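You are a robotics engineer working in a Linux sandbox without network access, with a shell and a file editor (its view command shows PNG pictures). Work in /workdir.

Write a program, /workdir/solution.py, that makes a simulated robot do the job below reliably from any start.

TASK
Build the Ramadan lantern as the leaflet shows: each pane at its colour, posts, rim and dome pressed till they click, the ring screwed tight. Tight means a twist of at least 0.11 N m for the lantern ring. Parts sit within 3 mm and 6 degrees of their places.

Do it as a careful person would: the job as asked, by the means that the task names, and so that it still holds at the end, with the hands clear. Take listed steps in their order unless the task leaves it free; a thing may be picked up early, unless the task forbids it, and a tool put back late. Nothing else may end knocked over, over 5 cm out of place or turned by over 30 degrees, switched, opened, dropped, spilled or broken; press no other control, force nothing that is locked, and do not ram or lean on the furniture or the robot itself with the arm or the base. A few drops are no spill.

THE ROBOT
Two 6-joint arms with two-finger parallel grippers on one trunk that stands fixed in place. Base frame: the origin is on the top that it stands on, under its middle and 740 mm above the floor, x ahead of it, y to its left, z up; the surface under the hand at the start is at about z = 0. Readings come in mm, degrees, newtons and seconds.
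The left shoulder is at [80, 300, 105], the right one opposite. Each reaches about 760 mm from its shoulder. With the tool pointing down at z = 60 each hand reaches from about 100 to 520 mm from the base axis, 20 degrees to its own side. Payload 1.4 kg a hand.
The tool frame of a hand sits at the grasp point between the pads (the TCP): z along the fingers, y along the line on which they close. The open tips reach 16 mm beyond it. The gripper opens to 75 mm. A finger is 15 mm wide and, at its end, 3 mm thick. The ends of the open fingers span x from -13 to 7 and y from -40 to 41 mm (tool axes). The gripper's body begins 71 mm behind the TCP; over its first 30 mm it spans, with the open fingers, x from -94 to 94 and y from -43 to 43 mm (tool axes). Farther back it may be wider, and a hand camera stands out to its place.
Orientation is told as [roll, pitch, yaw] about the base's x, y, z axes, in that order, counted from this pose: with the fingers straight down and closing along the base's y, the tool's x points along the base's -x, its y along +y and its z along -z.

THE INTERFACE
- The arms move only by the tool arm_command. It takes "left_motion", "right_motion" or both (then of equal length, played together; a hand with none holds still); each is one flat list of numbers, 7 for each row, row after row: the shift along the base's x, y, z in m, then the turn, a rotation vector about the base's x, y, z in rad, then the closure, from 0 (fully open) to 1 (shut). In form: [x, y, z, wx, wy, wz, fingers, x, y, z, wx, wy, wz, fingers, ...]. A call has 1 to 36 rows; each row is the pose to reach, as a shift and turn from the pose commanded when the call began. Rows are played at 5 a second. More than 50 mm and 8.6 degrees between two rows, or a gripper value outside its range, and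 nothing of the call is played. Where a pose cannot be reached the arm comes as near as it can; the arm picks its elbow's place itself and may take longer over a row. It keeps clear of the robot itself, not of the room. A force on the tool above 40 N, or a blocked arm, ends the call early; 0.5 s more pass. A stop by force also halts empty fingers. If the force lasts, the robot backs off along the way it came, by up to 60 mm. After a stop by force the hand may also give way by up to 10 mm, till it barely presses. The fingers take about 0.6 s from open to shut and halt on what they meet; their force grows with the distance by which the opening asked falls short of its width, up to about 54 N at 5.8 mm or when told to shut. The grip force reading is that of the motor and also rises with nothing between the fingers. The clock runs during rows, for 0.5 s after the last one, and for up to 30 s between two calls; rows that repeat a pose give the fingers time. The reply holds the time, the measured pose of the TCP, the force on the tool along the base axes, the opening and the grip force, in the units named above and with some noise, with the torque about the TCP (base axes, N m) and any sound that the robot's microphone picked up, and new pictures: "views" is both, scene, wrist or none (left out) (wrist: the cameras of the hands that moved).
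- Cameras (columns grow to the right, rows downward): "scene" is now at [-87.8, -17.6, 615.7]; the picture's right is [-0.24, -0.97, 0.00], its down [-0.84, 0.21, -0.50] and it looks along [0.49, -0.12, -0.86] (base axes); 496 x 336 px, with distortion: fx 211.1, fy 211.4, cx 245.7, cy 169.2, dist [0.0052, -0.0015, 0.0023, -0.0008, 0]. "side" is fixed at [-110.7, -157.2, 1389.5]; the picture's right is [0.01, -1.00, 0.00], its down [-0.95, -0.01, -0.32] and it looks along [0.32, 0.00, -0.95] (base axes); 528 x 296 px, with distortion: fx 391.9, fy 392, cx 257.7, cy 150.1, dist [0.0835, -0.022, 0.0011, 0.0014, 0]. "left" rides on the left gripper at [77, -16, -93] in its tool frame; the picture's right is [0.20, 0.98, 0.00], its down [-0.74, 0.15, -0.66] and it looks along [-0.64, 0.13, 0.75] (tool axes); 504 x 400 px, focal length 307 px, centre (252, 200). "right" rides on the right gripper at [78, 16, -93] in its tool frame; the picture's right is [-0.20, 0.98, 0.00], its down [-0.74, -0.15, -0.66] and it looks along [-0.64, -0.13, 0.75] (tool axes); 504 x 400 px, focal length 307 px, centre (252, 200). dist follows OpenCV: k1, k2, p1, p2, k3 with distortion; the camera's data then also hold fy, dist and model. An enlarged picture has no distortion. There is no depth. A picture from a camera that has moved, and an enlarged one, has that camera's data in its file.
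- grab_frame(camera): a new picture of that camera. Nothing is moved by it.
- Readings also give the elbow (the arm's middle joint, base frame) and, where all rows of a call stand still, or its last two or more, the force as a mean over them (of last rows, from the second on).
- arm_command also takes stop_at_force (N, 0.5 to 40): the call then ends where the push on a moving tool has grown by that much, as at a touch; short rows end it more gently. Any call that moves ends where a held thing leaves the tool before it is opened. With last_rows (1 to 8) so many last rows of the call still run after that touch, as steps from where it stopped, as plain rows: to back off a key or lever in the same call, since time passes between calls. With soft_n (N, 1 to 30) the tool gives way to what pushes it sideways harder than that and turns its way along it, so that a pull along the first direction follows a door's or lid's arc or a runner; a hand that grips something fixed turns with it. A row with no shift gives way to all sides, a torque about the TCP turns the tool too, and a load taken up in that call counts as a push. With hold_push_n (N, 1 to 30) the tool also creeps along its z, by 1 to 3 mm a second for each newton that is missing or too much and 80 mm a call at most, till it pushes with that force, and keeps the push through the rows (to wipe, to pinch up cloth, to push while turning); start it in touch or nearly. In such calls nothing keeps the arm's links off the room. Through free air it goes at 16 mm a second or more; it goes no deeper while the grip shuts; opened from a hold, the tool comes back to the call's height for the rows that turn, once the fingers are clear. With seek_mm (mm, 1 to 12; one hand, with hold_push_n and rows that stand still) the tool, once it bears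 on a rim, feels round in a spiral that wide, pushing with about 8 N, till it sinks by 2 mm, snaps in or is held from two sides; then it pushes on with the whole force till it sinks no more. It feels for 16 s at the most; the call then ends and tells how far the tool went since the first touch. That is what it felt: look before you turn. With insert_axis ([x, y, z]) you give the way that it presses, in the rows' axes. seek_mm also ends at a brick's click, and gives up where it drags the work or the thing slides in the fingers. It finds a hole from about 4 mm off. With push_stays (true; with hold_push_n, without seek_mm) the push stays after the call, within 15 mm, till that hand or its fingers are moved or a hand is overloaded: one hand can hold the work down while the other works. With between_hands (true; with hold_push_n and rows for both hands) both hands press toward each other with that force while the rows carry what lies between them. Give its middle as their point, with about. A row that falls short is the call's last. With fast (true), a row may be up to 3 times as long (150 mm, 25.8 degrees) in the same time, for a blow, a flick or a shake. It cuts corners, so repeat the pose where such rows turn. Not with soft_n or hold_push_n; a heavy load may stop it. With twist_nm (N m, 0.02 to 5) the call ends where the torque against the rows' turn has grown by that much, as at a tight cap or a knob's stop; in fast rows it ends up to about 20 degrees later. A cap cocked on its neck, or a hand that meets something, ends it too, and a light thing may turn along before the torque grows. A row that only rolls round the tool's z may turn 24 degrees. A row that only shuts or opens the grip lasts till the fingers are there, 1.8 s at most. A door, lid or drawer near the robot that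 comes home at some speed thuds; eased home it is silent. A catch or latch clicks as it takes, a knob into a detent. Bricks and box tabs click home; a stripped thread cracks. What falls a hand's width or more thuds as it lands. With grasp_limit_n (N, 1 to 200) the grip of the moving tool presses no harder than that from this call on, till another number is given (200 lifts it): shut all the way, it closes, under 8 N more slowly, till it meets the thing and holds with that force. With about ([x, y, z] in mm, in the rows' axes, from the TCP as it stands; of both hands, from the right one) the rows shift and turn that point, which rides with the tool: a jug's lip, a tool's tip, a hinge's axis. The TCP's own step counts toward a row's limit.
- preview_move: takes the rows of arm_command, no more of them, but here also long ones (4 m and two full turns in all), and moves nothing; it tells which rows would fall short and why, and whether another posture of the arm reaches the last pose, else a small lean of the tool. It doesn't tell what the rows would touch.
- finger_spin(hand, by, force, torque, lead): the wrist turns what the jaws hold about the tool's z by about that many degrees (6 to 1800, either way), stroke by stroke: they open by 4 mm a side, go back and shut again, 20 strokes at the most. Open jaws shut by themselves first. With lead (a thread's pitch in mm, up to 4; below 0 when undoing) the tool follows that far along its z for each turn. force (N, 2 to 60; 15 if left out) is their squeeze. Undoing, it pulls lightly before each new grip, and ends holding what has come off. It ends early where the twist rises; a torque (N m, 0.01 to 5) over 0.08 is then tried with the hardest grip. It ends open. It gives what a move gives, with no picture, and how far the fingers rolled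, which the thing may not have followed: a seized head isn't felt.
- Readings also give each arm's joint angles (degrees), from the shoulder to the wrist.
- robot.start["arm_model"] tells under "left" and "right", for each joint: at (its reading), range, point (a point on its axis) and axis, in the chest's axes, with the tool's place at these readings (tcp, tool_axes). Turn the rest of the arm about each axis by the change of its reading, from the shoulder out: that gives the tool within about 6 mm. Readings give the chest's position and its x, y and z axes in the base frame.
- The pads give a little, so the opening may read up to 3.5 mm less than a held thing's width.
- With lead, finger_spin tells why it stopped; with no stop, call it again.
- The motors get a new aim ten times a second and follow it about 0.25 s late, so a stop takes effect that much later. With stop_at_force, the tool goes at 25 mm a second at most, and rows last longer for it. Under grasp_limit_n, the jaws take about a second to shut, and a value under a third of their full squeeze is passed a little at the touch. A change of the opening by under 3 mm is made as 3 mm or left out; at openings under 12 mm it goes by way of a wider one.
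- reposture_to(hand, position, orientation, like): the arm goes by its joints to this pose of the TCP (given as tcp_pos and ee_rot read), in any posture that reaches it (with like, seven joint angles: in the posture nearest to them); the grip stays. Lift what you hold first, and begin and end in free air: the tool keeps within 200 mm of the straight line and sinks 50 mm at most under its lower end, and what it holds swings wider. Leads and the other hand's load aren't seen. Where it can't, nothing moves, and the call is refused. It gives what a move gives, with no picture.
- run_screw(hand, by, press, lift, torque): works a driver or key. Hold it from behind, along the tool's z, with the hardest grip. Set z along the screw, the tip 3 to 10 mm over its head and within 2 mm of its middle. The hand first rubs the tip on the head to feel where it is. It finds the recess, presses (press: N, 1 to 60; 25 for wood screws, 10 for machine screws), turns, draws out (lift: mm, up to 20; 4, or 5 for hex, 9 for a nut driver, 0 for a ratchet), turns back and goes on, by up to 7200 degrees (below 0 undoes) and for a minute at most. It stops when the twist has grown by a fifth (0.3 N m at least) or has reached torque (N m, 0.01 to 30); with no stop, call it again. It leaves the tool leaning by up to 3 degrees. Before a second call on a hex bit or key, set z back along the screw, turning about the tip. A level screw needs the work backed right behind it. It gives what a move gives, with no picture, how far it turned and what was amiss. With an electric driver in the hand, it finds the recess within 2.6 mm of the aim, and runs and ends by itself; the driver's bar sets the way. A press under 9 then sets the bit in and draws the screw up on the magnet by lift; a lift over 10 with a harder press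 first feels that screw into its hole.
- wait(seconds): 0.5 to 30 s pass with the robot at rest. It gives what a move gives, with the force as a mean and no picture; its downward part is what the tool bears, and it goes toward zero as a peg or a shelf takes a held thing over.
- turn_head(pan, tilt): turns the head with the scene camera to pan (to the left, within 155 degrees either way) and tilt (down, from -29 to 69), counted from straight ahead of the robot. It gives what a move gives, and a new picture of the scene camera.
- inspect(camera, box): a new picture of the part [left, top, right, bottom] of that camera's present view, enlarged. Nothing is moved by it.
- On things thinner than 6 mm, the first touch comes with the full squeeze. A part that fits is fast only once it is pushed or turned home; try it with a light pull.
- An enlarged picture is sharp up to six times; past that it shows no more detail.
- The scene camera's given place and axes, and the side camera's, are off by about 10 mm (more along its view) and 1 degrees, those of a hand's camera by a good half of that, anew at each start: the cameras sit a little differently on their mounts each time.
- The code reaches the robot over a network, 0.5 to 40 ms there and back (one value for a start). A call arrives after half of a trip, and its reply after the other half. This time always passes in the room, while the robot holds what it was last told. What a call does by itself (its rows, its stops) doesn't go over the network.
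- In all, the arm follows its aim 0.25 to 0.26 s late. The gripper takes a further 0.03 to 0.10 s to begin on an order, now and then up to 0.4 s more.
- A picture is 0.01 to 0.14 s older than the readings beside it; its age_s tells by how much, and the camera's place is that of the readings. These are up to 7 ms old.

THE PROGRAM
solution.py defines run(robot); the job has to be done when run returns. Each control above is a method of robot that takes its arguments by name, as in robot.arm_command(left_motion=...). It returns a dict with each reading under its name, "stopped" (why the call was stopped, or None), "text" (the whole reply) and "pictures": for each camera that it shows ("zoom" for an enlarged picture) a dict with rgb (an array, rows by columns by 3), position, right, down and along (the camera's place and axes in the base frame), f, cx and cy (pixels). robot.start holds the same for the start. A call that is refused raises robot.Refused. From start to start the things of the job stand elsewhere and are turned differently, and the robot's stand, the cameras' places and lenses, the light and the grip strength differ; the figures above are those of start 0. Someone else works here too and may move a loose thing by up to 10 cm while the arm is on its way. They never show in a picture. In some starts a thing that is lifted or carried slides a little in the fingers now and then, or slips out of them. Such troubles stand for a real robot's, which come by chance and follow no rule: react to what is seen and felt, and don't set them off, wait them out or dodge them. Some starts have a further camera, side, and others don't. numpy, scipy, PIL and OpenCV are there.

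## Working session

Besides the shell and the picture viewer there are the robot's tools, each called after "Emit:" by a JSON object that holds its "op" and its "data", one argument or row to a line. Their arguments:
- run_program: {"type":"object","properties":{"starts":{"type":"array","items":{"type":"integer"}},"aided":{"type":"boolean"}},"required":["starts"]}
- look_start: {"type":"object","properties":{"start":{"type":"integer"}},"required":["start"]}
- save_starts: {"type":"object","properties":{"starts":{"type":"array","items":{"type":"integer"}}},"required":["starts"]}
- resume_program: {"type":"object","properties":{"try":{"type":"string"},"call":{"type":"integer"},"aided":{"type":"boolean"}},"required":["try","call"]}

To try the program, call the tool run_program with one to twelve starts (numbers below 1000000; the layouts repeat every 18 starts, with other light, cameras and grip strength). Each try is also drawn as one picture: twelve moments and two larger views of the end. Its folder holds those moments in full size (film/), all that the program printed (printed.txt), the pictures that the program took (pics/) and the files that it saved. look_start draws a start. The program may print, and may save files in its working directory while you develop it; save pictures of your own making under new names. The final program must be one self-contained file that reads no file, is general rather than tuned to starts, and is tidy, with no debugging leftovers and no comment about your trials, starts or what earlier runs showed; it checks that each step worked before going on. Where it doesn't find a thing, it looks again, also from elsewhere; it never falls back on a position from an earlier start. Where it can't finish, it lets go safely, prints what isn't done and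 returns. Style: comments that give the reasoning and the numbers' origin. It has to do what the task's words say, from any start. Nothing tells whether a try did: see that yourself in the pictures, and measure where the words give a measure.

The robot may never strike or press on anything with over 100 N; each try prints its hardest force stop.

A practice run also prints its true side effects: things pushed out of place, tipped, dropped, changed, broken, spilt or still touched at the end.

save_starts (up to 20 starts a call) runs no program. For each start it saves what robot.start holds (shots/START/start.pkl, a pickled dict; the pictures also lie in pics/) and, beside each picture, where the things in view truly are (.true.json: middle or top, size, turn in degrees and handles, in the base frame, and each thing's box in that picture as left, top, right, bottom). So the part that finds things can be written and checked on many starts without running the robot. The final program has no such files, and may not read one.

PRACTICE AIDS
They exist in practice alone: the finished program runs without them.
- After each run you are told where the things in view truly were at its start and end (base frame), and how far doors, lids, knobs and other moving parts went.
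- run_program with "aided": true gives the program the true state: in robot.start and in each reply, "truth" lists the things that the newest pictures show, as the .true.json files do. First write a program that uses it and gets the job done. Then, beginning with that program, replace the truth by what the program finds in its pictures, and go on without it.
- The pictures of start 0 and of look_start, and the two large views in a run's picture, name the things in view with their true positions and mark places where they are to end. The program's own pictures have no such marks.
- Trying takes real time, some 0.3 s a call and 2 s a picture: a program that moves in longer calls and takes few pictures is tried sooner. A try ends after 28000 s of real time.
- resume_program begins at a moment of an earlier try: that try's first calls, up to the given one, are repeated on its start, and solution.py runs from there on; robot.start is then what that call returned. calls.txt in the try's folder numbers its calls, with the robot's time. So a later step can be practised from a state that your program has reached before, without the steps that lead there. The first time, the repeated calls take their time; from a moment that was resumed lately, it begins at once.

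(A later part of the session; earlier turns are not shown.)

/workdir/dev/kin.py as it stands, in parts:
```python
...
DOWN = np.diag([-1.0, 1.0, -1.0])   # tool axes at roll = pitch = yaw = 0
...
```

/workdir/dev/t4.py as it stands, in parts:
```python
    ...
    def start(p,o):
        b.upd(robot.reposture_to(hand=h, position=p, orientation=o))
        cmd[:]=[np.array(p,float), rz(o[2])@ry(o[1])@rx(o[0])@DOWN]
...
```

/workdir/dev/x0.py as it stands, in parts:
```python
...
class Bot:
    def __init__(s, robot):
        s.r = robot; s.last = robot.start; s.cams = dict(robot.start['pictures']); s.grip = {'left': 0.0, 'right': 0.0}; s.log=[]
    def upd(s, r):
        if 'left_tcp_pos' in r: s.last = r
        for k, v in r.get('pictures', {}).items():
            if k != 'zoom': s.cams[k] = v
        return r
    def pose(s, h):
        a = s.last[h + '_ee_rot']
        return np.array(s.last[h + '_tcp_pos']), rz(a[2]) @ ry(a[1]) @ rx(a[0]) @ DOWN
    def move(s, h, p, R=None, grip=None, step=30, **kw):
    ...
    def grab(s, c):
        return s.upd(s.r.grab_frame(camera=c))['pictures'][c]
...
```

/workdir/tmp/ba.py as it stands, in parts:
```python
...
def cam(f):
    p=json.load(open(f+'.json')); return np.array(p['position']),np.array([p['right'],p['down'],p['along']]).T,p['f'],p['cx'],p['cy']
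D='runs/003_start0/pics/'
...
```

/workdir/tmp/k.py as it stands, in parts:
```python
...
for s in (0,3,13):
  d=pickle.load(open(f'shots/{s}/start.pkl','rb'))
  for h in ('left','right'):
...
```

View /workdir/tmp/a.png

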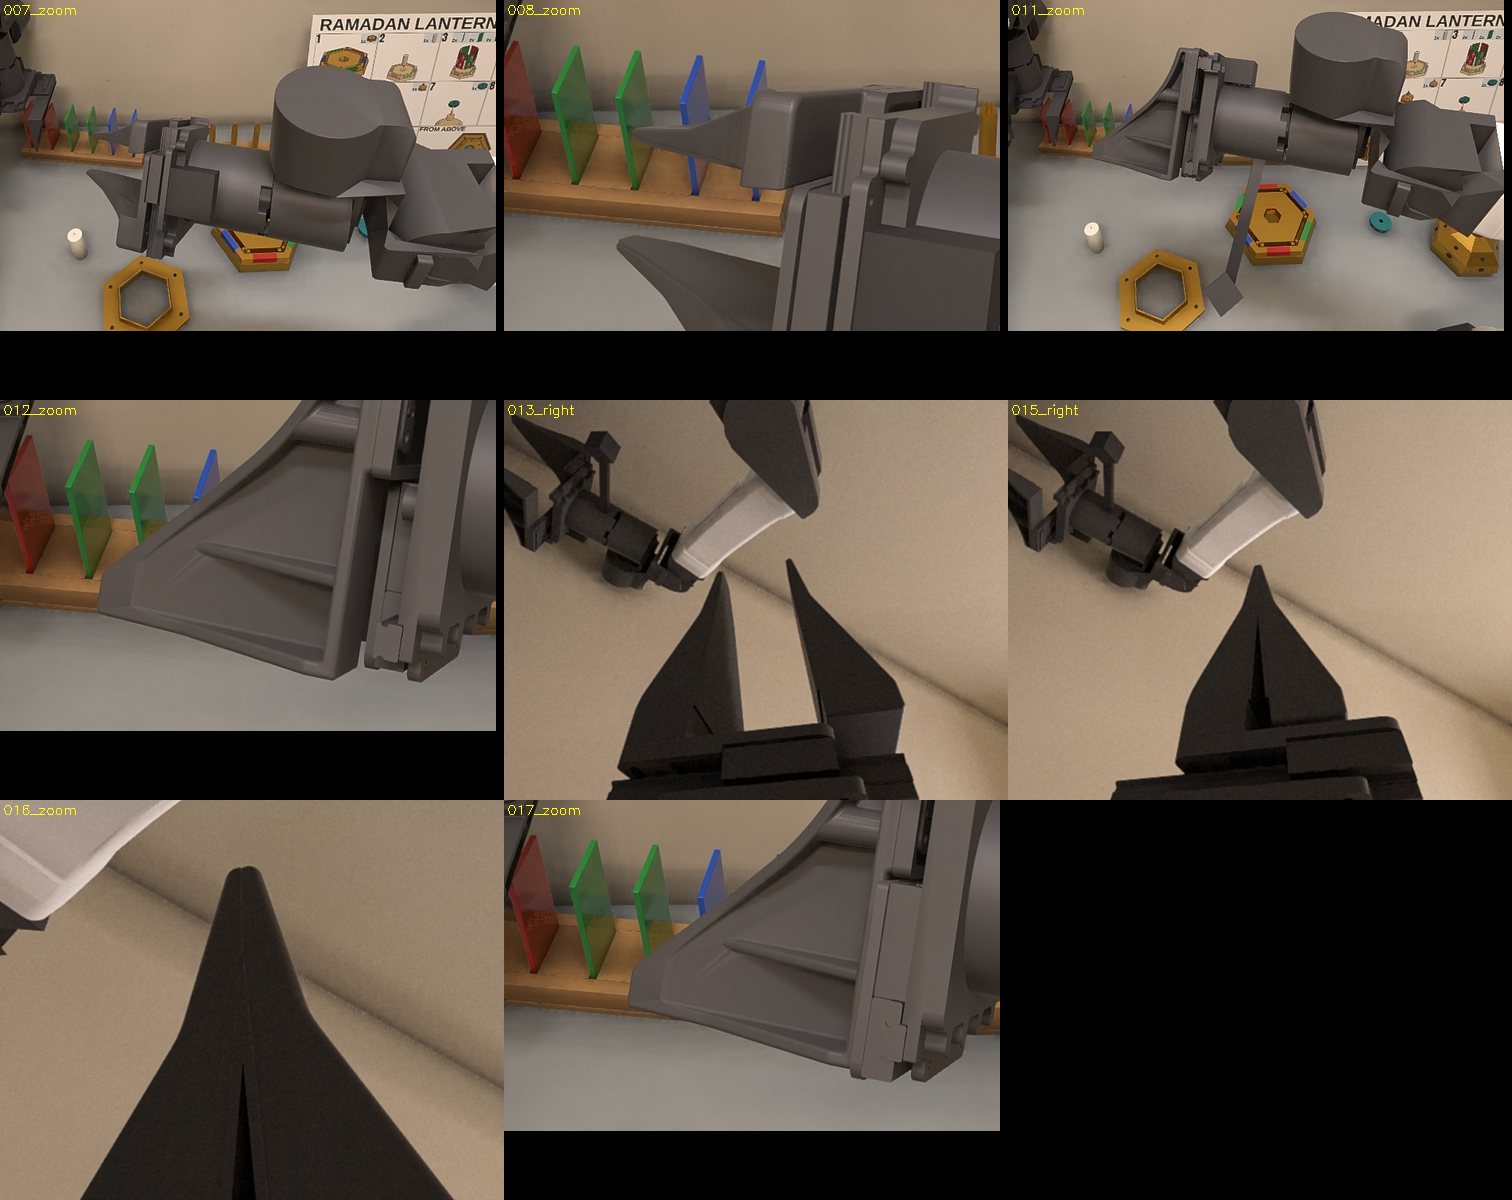

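```bash
cd /workdir; cat > tmp/f.py <<'E'
import sys; sys.path.insert(0,'dev')
from kin import *
import json, cv2
np.set_printoptions(precision=1,suppress=True,linewidth=170)
def cam(f):
    p=json.load(open(f+'.json')); return np.array(p['position']),np.array([p['right'],p['down'],p['along']]).T,p['f'],p['cx'],p['cy']
def rect(f,p,R,axes,fix,lim,sc,out):
    o,Rc,F,cx,cy=cam(f); im=cv2.imread(f+'.png')
    a=np.arange(lim[0],lim[1],1/sc); b=np.arange(lim[2],lim[3],1/sc)
    A,B=np.meshgrid(a,b); T=np.zeros(A.shape+(3,))+fix; T[...,axes[0]]=A; T[...,axes[1]]=B
    d=(T@R.T+p-o)@Rc
    w=cv2.remap(im,(cx+F*d[...,0]/d[...,2]).astype('f4'),(cy+F*d[...,1]/d[...,2]).astype('f4'),cv2.INTER_CUBIC)
    for x in range(lim[0],lim[1],10):
        cv2.line(w,(int((x-lim[0])*sc),0),(int((x-lim[0])*sc),w.shape[0]),(0,200,200) if x%50 else (0,0,255),1) if x%20==0 or x%50==0 else None
        if x%20==0: cv2.putText(w,str(x),(int((x-lim[0])*sc),12),0,0.4,(255,255,255))
    for y in range(lim[2],lim[3],10):
        cv2.line(w,(0,int((y-lim[2])*sc)),(w.shape[1],int((y-lim[2])*sc)),(0,200,200) if y%50 else (0,0,255),1) if y%20==0 or y%50==0 else None
        if y%20==0: cv2.putText(w,str(y),(0,int((y-lim[2])*sc)),0,0.4,(255,255,255))
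    return w
D='runs/008_start0/pics/'
p2=np.array([168.7,72.4,374.5]);R2=Rot.from_matrix([[-0.68,-0.68,0.27],[0.18,0.21,0.96],[-0.71,0.7,-0.02]]).as_matrix()
p1=np.array([171,68.2,372.9]);R1=Rot.from_matrix([[0.68,-0.69,0.25],[-0.2,0.15,0.97],[-0.7,-0.71,-0.03]]).as_matrix()
a=rect(D+'017_zoom',p2,R2,(2,0),0,(-110,30,-90,30),5,0)
b=rect(D+'008_zoom',p1,R1,(2,1),0,(-110,30,-60,60),5,0)
c=rect(D+'011_zoom',p2,R2,(2,0),0,(-300,50,-160,120),2,0)
d=rect(D+'007_zoom',p1,R1,(2,1),-44,(-300,50,-140,140),2,0)
cv2.imwrite('tmp/a.png',np.vstack([np.hstack([a,b]),np.hstack([c,d])]))
E
python3 tmp/f.py
```

```text
(no output)
```

View /workdir/tmp/a.png

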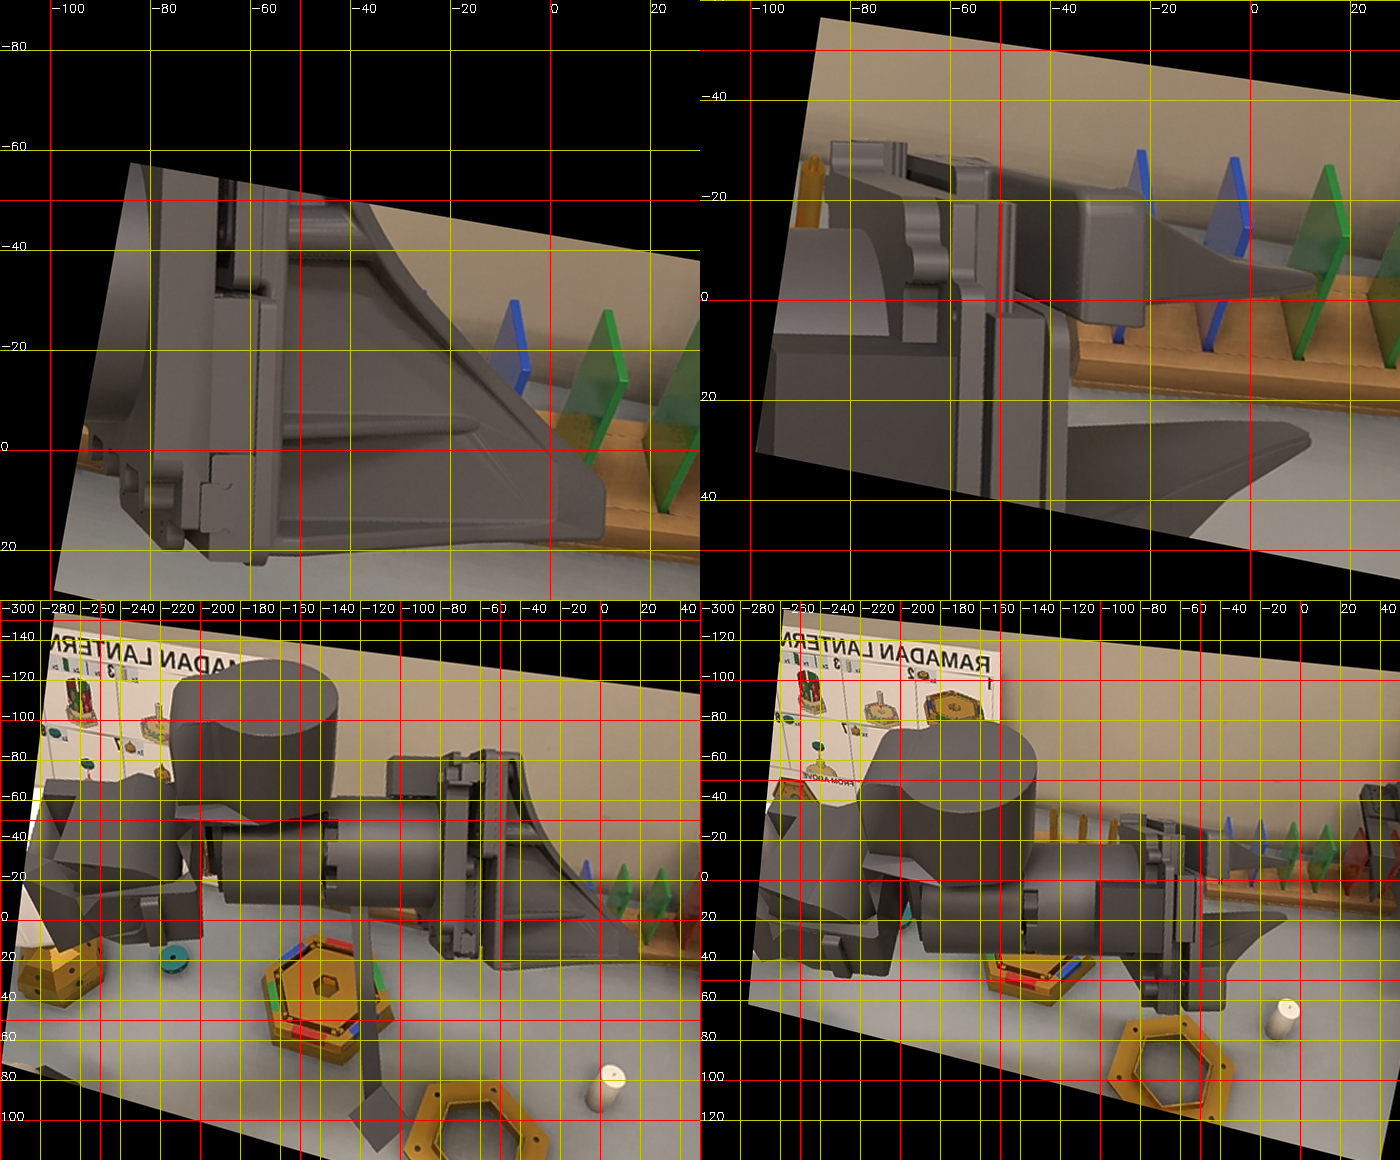

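```bash
cd /workdir; cat > dev/t6.py <<'E'

def run(robot):
    np.set_printoptions(precision=2,suppress=True,linewidth=190)
    b = Bot(robot); h='right'
    b.move(h,[305,-215,120],DOWN,grip=1)
    b.move(h,[305,-215,30],DOWN)
    for k in range(12):
        r=b.upd(robot.arm_command(right_motion=[0,0.012,0,0,0,0,1]*3,views='scene' if k%4==3 else 'none'))
        print(r['right_tcp_pos'],r['right_ee_rot'],r['right_contact_force'],r['stopped'],[(t['centre'],t['yaw']) for t in r.get('truth',[]) if 'base' in t['name']])
    b.move(h,b.pose(h)[0]+np.array([0,-50,0]))
    b.move(h,b.pose(h)[0]+np.array([0,0,100]))
    b.grab('scene')
E
cat dev/kin.py dev/x0.py dev/t6.py > solution.py
```

```text
(no output)
```

Emit:
{"op": "run_program", "data": {
  "starts": [0],
  "aided": true
}}

```text
start 0: the program ran to its end; ended at 18 s after 17 calls; force stops 0; side effects: none; picture: runs/009_start0/film.png
truly, at the start (base frame, mm): lantern base middle [305.0, -109.0, 19.0], turned -88.0 degrees; lantern candle middle [269.0, 176.0, 29.0], turned -149.0 degrees; red pane middle [491.0, 302.0, 56.0], turned -7.0 degrees; green pane middle [481.0, 223.0, 56.0], turned -7.0 degrees; blue pane middle [472.0, 143.0, 56.0], turned -7.0 degrees; red pane middle [486.0, 262.0, 56.0], turned -7.0 degrees; green pane middle [477.0, 183.0, 56.0], turned -7.0 degrees; blue pane middle [467.0, 104.0, 56.0], turned -7.0 degrees; lantern crown middle [304.0, -291.0, 6.0], turned 144.0 degrees; lantern post middle [453.0, 40.0, 54.0], turned -90.0 degrees; lantern post middle [453.0, 0.0, 54.0], turned -90.0 degrees; lantern post middle [453.0, -40.0, 54.0], turned -90.0 degrees; lantern post middle [453.0, -80.0, 54.0], turned -90.0 degrees; lantern post middle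 [453.0, -120.0, 54.0], turned -90.0 degrees; lantern post middle [453.0, -160.0, 54.0], turned -90.0 degrees; lantern rim middle [195.0, 69.0, 8.0], turned 10.0 degrees
truly, at the end (base frame, mm): lantern base middle [301.0, -60.0, 19.0], turned -90.0 degrees; lantern candle middle [269.0, 176.0, 29.0], turned -149.0 degrees; red pane middle [491.0, 302.0, 56.0], turned -7.0 degrees; green pane middle [481.0, 223.0, 56.0], turned -7.0 degrees; blue pane middle [472.0, 143.0, 56.0], turned -7.0 degrees; red pane middle [486.0, 262.0, 56.0], turned -7.0 degrees; green pane middle [477.0, 183.0, 56.0], turned -7.0 degrees; blue pane middle [467.0, 104.0, 56.0], turned -7.0 degrees; lantern crown middle [304.0, -291.0, 6.0], turned 144.0 degrees; lantern post middle [453.0, 40.0, 54.0], turned -90.0 degrees; lantern post middle [453.0, 0.0, 54.0], turned -90.0 degrees; lantern post middle [453.0, -40.0, 54.0], turned -90.0 degrees; lantern post middle [453.0, -80.0, 54.0], turned -90.0 degrees; lantern post middle [453.0, -120.0, 54.0], turned -90.0 degrees; lantern post middle [453.0, -160.0, 54.0], turned -90.0 degrees; lantern rim middle [195.0, 69.0, 8.0], turned 10.0 degrees
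right to [ 305. -215.  120.] err [-6.2 -1.9 -0.1] [0.5 0.8 0.1] F [-1.9, -1.0, -0.4] w 0.0 None margin 13
right to [ 305. -215.   30.] err [6.3 2.1 3.3] [-0.1 -1.2  0.2] F [0.5, -0.1, 0.7] w 0.0 None margin 34
[306.8, -201.7, 29.4] [-0.3, -0.2, 0.0] [-1.6, -0.4, -1.1] None [([305.0, -109.0, 19.0], -88.0)]
[309.1, -190.7, 30.3] [-0.1, -0.6, 0.0] [-1.6, -0.5, 0.3] None [([305.0, -109.0, 19.0], -88.0)]
[309.0, -182.2, 29.9] [-0.7, -0.7, -0.1] [-0.4, -2.8, -0.2] None [([305.0, -109.0, 19.0], -88.0)]
[309.1, -180.9, 29.9] [-3.1, -0.7, 0.1] [-0.9, -5.4, -0.3] None [([305.0, -109.0, 19.0], -88.0)]
[309.0, -180.4, 30.3] [-6.0, -0.4, 0.4] [-0.5, -7.7, -0.2] None [([305.0, -109.0, 19.0], -88.0)]
[307.9, -175.3, 31.6] [-7.8, -0.4, 0.6] [-0.3, -8.4, 1.6] None [([304.0, -104.0, 19.0], -88.0)]
[306.4, -168.6, 33.2] [-9.0, -0.3, 0.7] [-0.9, -8.8, 1.4] None [([304.0, -98.0, 19.0], -89.0)]
[304.7, -161.3, 34.4] [-10.2, 0.1, 0.8] [-0.2, -10.3, 2.8] None [([303.0, -92.0, 19.0], -89.0)]
[302.7, -153.7, 35.6] [-11.2, 0.5, 1.0] [0.3, -10.7, 2.3] None [([302.0, -85.0, 19.0], -89.0)]
[301.4, -143.6, 36.9] [-11.8, 1.2, 1.0] [-1.4, -10.8, 3.1] None [([302.0, -75.0, 19.0], -90.0)]
[300.3, -134.7, 38.4] [-12.3, 1.3, 1.0] [-1.0, -10.9, 3.4] None [([302.0, -68.0, 19.0], -90.0)]
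[299.1, -127.1, 39.6] [-13.1, 1.6, 1.1] [-0.3, -11.5, 3.3] None [([301.0, -61.0, 19.0], -90.0)]
right to [ 299.1 -177.1   39.6] err [ 3.6 44.7 -3.4] [ 8.2  0.  -1. ] F [2.3, -0.3, 6.8] w 0.0 None margin 23
right to [ 302.7 -132.4  136.2] err [  9.1  11.4 -14.3] [ 3.2 -2.  -0.4] F [-1.3, -1.4, -2.6] w 0.0 None margin 4
```

```bash
cd /workdir; cat > tmp/top.py <<'E'
import pickle, numpy as np, cv2, json,sys
def top(p,z=0,sc=0.36):
    X,Y=np.meshgrid(np.arange(700,-100,-1/sc),np.arange(700,-800,-1/sc),indexing='ij')
    d=np.stack([X,Y,X*0+z],-1)-p['position']
    x=(d@p['right'])/(d@p['along']); y=(d@p['down'])/(d@p['along']); r=x*x+y*y; k=p['dist']
    g=1+k[0]*r+k[1]*r*r
    xd=x*g+2*k[2]*x*y+k[3]*(r+2*x*x); yd=y*g+k[2]*(r+2*y*y)+2*k[3]*x*y
    w=cv2.remap(p['rgb'][:,:,::-1],(p['cx']+p['f']*xd).astype('f4'),(p['cy']+p['fy']*yd).astype('f4'),cv2.INTER_CUBIC)
    for x in (400,500,600): cv2.line(w,(0,int((700-x)*sc)),(w.shape[1],int((700-x)*sc)),(0,255,255),1)
    for y in (600,500,0,-600,-700): cv2.line(w,(int((700-y)*sc),0),(int((700-y)*sc),w.shape[0]),(0,255,255),1)
    return w
ims=[]
for s in (0,2,3,4,7,8,10,13,15,16,17,9):
    d=pickle.load(open(f'shots/{s}/start.pkl','rb'))
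    w=top(d['pictures']['side']); cv2.putText(w,str(s),(5,20),0,0.7,(0,0,255),2); ims.append(w)
cv2.imwrite('tmp/a.png',np.vstack([np.hstack(ims[i*3:i*3+3]) for i in range(4)]))
E
python3 tmp/top.py
```

```text
(no output)
```

View /workdir/tmp/a.png

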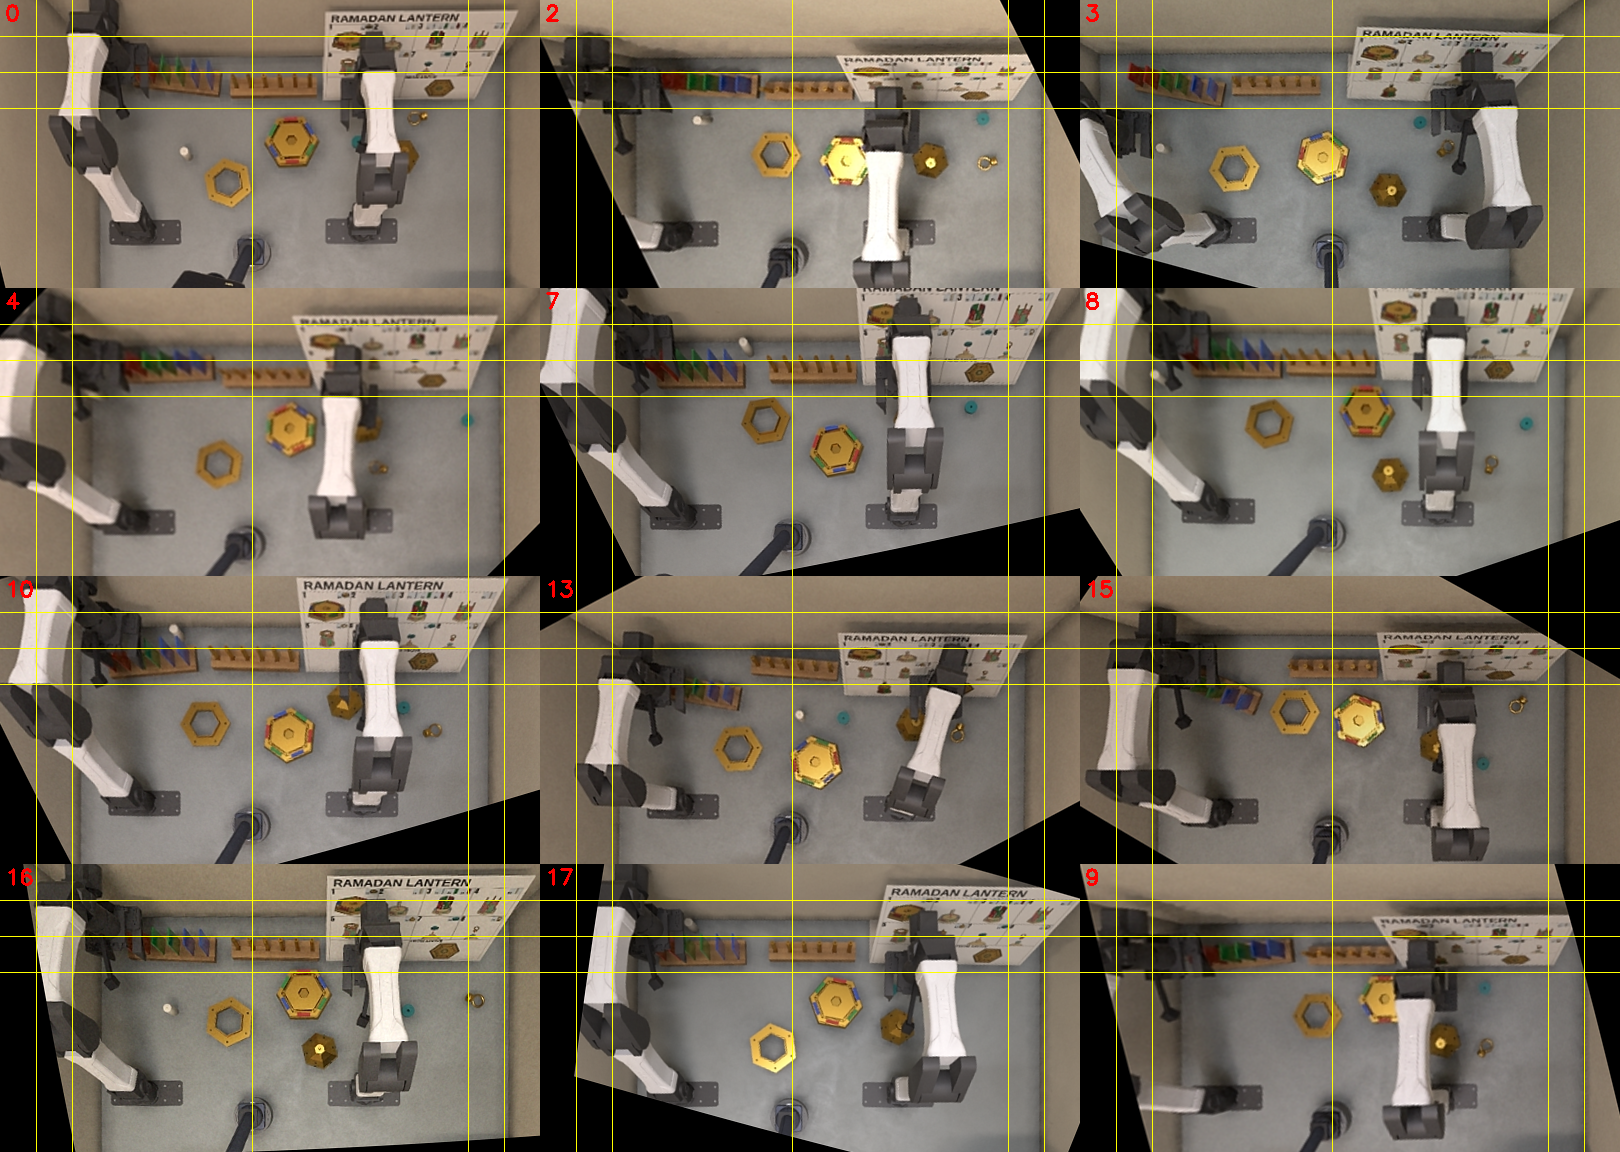

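```bash
cd /workdir; cat > tmp/col.py <<'E'
import pickle, numpy as np, cv2, json,sys
np.set_printoptions(precision=2,suppress=True,linewidth=170)
def at(f,pts):
    im=cv2.imread(f)[:,:,::-1].astype(float)
    for n,u,v in pts:
        c=im[v-1:v+2,u-1:u+2].reshape(-1,3).mean(0)
        print(f'{n:14s}',c.round(),np.log((c[0]+2)/(c[1]+2)).round(2),np.log((c[1]+2)/(c[2]+2)).round(2))
D='runs/006_start12/pics/'
at(D+'004_zoom.png',[('gold',200,50),('gold2',380,170),('table',30,200),('finger',90,350)])
at(D+'011_zoom.png',[('wood',200,20),('woodtop',160,95),('post',70,160),('post red',100,80),('wall',420,320)])
at(D+'015_zoom.png',[('blue edge',133,140),('blue face',170,200),('blue/wood',190,80),('blueface2',265,220),('green edge',364,100),('greenface',390,210),('green/wood',405,60)])
at(D+'019_zoom.png',[('candle',310,150),('candletop',250,300),('table',100,120),('shadow',440,150)])
at(D+'022_zoom.png',[('teal',130,240),('table',400,200)])
at(D+'024_zoom.png',[('dome',240,100),('dome2',120,60),('knob',250,240),('table',40,250),('dot',153,68),('leaflet',100,380),('blue',458,255),('green',485,165)])
at(D+'027_zoom.png',[('ring',40,240),('nut',260,190),('table',400,100),('shadow',130,250)])
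D='runs/003_start0/pics/'
at(D+'023_zoom.png',[('gold',250,120),('red',250,35),('green',112,135),('blue',410,115),('red far',260,331),('blue far',130,280),('table',20,100),('finger',420,350)])
at('runs/002_start0/pics/010_zoom.png',[('gold',230,150),('red',220,100),('green',155,190),('blue',325,88),('red side',335,272),('plinth',330,295),('table',60,250),('wood',50,80)])
import glob
ims=[]
for s in range(18):
    d=pickle.load(open(f'shots/{s}/start.pkl','rb'))
    ims+= [cv2.resize(d['pictures'][c]['rgb'][:,:,::-1],(252,200),interpolation=cv2.INTER_AREA) for c in ('left','right')]
cv2.imwrite('tmp/a.png',np.vstack([np.hstack(ims[i*6:i*6+6]) for i in range(6)]))
E
python3 tmp/col.py
```

```text
gold           [196. 152.  62.] 0.25 0.88
gold2          [123.  87.  30.] 0.33 1.02
table          [133. 129. 122.] 0.03 0.06
finger         [46. 42. 38.] 0.09 0.1
wood           [155. 114.  70.] 0.3 0.48
woodtop        [148. 106.  63.] 0.32 0.52
post           [99. 71. 21.] 0.32 1.15
post red       [112.  63.   7.] 0.56 1.94
wall           [86. 78. 67.] 0.1 0.15
blue edge      [81. 75. 79.] 0.08 -0.05
blue face      [23. 28. 50.] -0.16 -0.56
blue/wood      [39. 32. 39.] 0.2 -0.2
blueface2      [28. 29. 42.] -0.03 -0.34
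green edge     [34. 86. 40.] -0.9 0.75
greenface      [62. 63. 44.] -0.01 0.34
green/wood     [63. 50. 22.] 0.21 0.79
candle         [121. 110.  90.] 0.1 0.19
candletop      [111.  95.  73.] 0.15 0.26
table          [107. 106. 101.] 0.0 0.05
shadow         [53. 50. 41.] 0.07 0.18
teal           [ 63. 126. 115.] -0.68 0.09
table          [185. 167. 152.] 0.11 0.09
dome           [144.  91.  26.] 0.45 1.2
dome2          [94. 64. 24.] 0.37 0.92
knob           [112.  76.  21.] 0.39 1.2
table          [115. 102.  89.] 0.12 0.13
dot            [43. 32. 24.] 0.27 0.25
leaflet        [198. 168. 144.] 0.16 0.15
blue           [ 60.  88. 174.] -0.36 -0.68
green          [ 59. 149.  62.] -0.91 0.85
ring           [142.  91.  27.] 0.43 1.18
nut            [112.  76.  30.] 0.37 0.91
table          [156. 143. 130.] 0.09 0.09
shadow         [99. 91. 84.] 0.08 0.09
gold           [113.  80.  30.] 0.34 0.95
red            [153.  46.  41.] 1.17 0.11
green          [40. 98. 45.] -0.88 0.75
blue           [ 44.  67. 141.] -0.4 -0.73
red far        [107.  19.  13.] 1.64 0.33
blue far       [29. 45. 89.] -0.41 -0.65
table          [91. 85. 77.] 0.07 0.1
finger         [43. 39. 34.] 0.11 0.13
gold           [126.  87.  28.] 0.37 1.09
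red            [169.  38.  32.] 1.46 0.16
green          [ 41. 119.  53.] -1.04 0.79
blue           [ 46.  71. 151.] -0.43 -0.74
red side       [97. 41. 16.] 0.83 0.88
plinth         [96. 71. 25.] 0.29 0.99
table          [132. 124. 117.] 0.06 0.06
wood           [151. 107.  63.] 0.34 0.52
```

View /workdir/tmp/a.png

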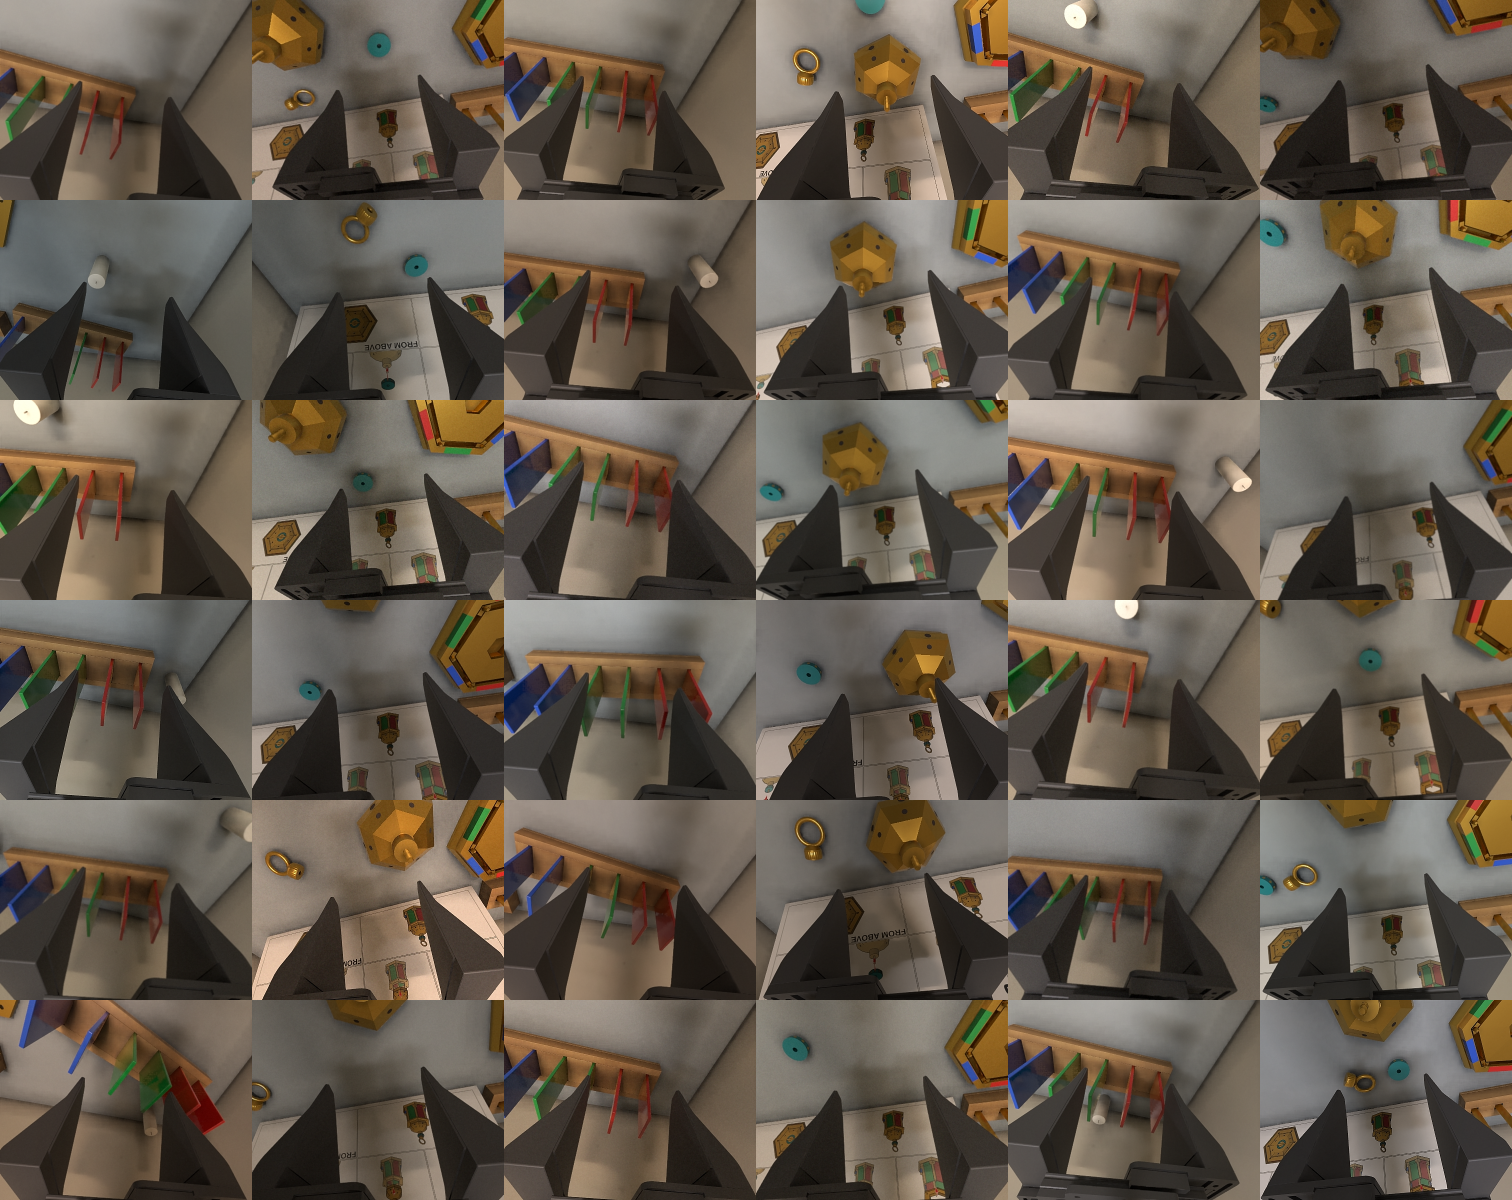

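```bash
cd /workdir; cat > dev/t6.py <<'E'

def run(robot):
    np.set_printoptions(precision=2,suppress=True,linewidth=190)
    b = Bot(robot); h='right'
    b.move(h,[270,-265,120],DOWN,grip=1)
    b.move(h,[268,-265,30],DOWN)
    for k in range(6):
        r=b.upd(robot.arm_command(right_motion=[0,0.012,0,0,0,0,1,0,0.024,0,0,0,0,1,0,0.036,-0.002,0.03,0,0,1],views='none'))
        print(r['right_tcp_pos'],r['right_ee_rot'],r['right_contact_force'],r['stopped'],[(t['centre'],t['yaw']) for t in r.get('truth',[]) if 'base' in t['name']])
    b.move(h,b.pose(h)[0]+np.array([0,-80,0]))
    b.move(h,b.pose(h)[0]+np.array([0,0,100]))
E
cat dev/kin.py dev/x0.py dev/t6.py > solution.py
```

```text
(no output)
```

Emit:
{"op": "run_program", "data": {
  "starts": [6],
  "aided": true
}}

```text
start 6: the program ran to its end; ended at 12 s after 10 calls; force stops 0; side effects: none; picture: runs/010_start6/film.png
truly, at the start (base frame, mm): lantern base middle [268.0, -181.0, 19.0], turned -163.0 degrees; lantern candle middle [365.0, 203.0, 29.0], turned 119.0 degrees; red pane middle [455.0, 297.0, 56.0], turned 3.0 degrees; green pane middle [459.0, 217.0, 56.0], turned 3.0 degrees; blue pane middle [464.0, 137.0, 56.0], turned 3.0 degrees; red pane middle [457.0, 257.0, 56.0], turned 3.0 degrees; green pane middle [462.0, 177.0, 56.0], turned 3.0 degrees; blue pane middle [466.0, 97.0, 56.0], turned 3.0 degrees; lantern crown middle [366.0, -334.0, 6.0], turned 116.0 degrees; lantern post middle [455.0, 40.0, 54.0], turned -89.0 degrees; lantern post middle [456.0, 0.0, 54.0], turned -89.0 degrees; lantern post middle [457.0, -40.0, 54.0], turned -89.0 degrees; lantern post middle [458.0, -80.0, 54.0], turned -89.0 degrees; lantern post middle [459.0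, -120.0, 54.0], turned -89.0 degrees; lantern post middle [459.0, -160.0, 54.0], turned -89.0 degrees; lantern rim middle [233.0, 86.0, 8.0], turned -70.0 degrees
truly, at the end (base frame, mm): lantern base middle [261.0, -95.0, 19.0], turned -172.0 degrees; lantern candle middle [365.0, 203.0, 29.0], turned 119.0 degrees; red pane middle [455.0, 297.0, 56.0], turned 3.0 degrees; green pane middle [459.0, 217.0, 56.0], turned 3.0 degrees; blue pane middle [464.0, 137.0, 56.0], turned 3.0 degrees; red pane middle [457.0, 257.0, 56.0], turned 3.0 degrees; green pane middle [462.0, 177.0, 56.0], turned 3.0 degrees; blue pane middle [466.0, 97.0, 56.0], turned 3.0 degrees; lantern crown middle [366.0, -334.0, 6.0], turned 116.0 degrees; lantern post middle [455.0, 40.0, 54.0], turned -89.0 degrees; lantern post middle [456.0, 0.0, 54.0], turned -89.0 degrees; lantern post middle [457.0, -40.0, 54.0], turned -89.0 degrees; lantern post middle [458.0, -80.0, 54.0], turned -89.0 degrees; lantern post middle [459.0, -120.0, 54.0], turned -89.0 degrees; lantern rim middle [233.0, 86.0, 8.0], turned -70.0 degrees; lantern dome middle [254.0, -381.0, 49.0], turned -36.0 degrees
right to [ 270. -265.  120.] err [-1.6 -1.   0.9] [0.4 0.8 0.3] F [0.8, -0.3, -0.1] w 0.0 None margin 14
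right to [ 268. -265.   30.] err [2.6 0.6 2.7] [ 0.2 -0.8 -0.1] F [0.4, 0.3, 0.9] w 0.0 None margin 35
[267.4, -248.5, 30.4] [-3.1, -0.9, 0.6] [-1.0, -5.7, 3.7] None [([268.0, -181.0, 19.0], -163.0)]
[265.9, -238.3, 31.0] [-8.5, -1.2, 1.8] [0.1, -13.1, 7.7] None [([267.0, -173.0, 19.0], -163.0)]
[263.8, -220.0, 31.8] [-11.0, -0.4, 2.2] [0.2, -13.4, 6.4] None [([266.0, -156.0, 19.0], -165.0)]
[259.4, -199.0, 32.7] [-12.8, -0.2, 2.7] [2.8, -15.3, 14.2] None [([264.0, -137.0, 19.0], -167.0)]
[254.1, -180.0, 33.2] [-14.1, 1.8, 3.2] [2.5, -16.7, 12.9] None [([262.0, -120.0, 19.0], -170.0)]
[248.4, -160.9, 34.4] [-15.8, 2.4, 3.4] [2.6, -19.7, 14.9] None [([260.0, -102.0, 19.0], -172.0)]
right to [ 248.4 -240.9   34.4] err [  2.4  74.  -11. ] [15.6  1.1 -3.8] F [1.9, -8.1, 8.5] w 0.0 None margin 28
right to [ 250.8 -166.9  123.4] err [ 20.8  34.6 -12.3] [ 8.7 -3.8 -0.7] F [-0.3, 0.2, -1.8] w 0.0 None margin 11
```

Emit:
{"op": "look_start", "data": {
  "start": 10
}}

```text
time: 0.0
left_tcp_pos: [399.4, 294.6, 116.0]
left_ee_rot: [-0.5, 0.2, 0.0]
left_contact_force: [-0.2, 0.2, -1.1]
left_ft_torque: [0.03, 0.02, 0.0]
left_width: 75.0
left_gripper_force: 0.0
left_joint angles: [0.6, 25.2, 0.0, 75.8, 79.2, 89.5, 0.6]
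left_elbow: [192.0, 299.0, 343.9]
right_tcp_pos: [307.1, -295.4, 125.6]
right_ee_rot: [0.6, 0.6, -0.1]
right_contact_force: [-0.3, 0.9, 0.2]
right_ft_torque: [0.0, -0.02, 0.02]
right_width: 75.0
right_gripper_force: 0.1
right_joint angles: [0.6, 4.6, 0.0, 99.7, 76.2, 89.4, 0.7]
right_elbow: [100.9, -300.0, 367.8]
chest position: [-0.2, 0.0, 104.9]
chest axes: [[1.0, 0.0, 0.0], [0.0, 1.0, 0.0], [0.0, 0.0, 1.0]]
head pan, tilt: [-10.1, 56.0]
pictures: runs/011_start10/pics/000_scene.png, runs/011_start10/pics/000_right.png, runs/011_start10/pics/000_left.png, runs/011_start10/pics/000_side.png
```

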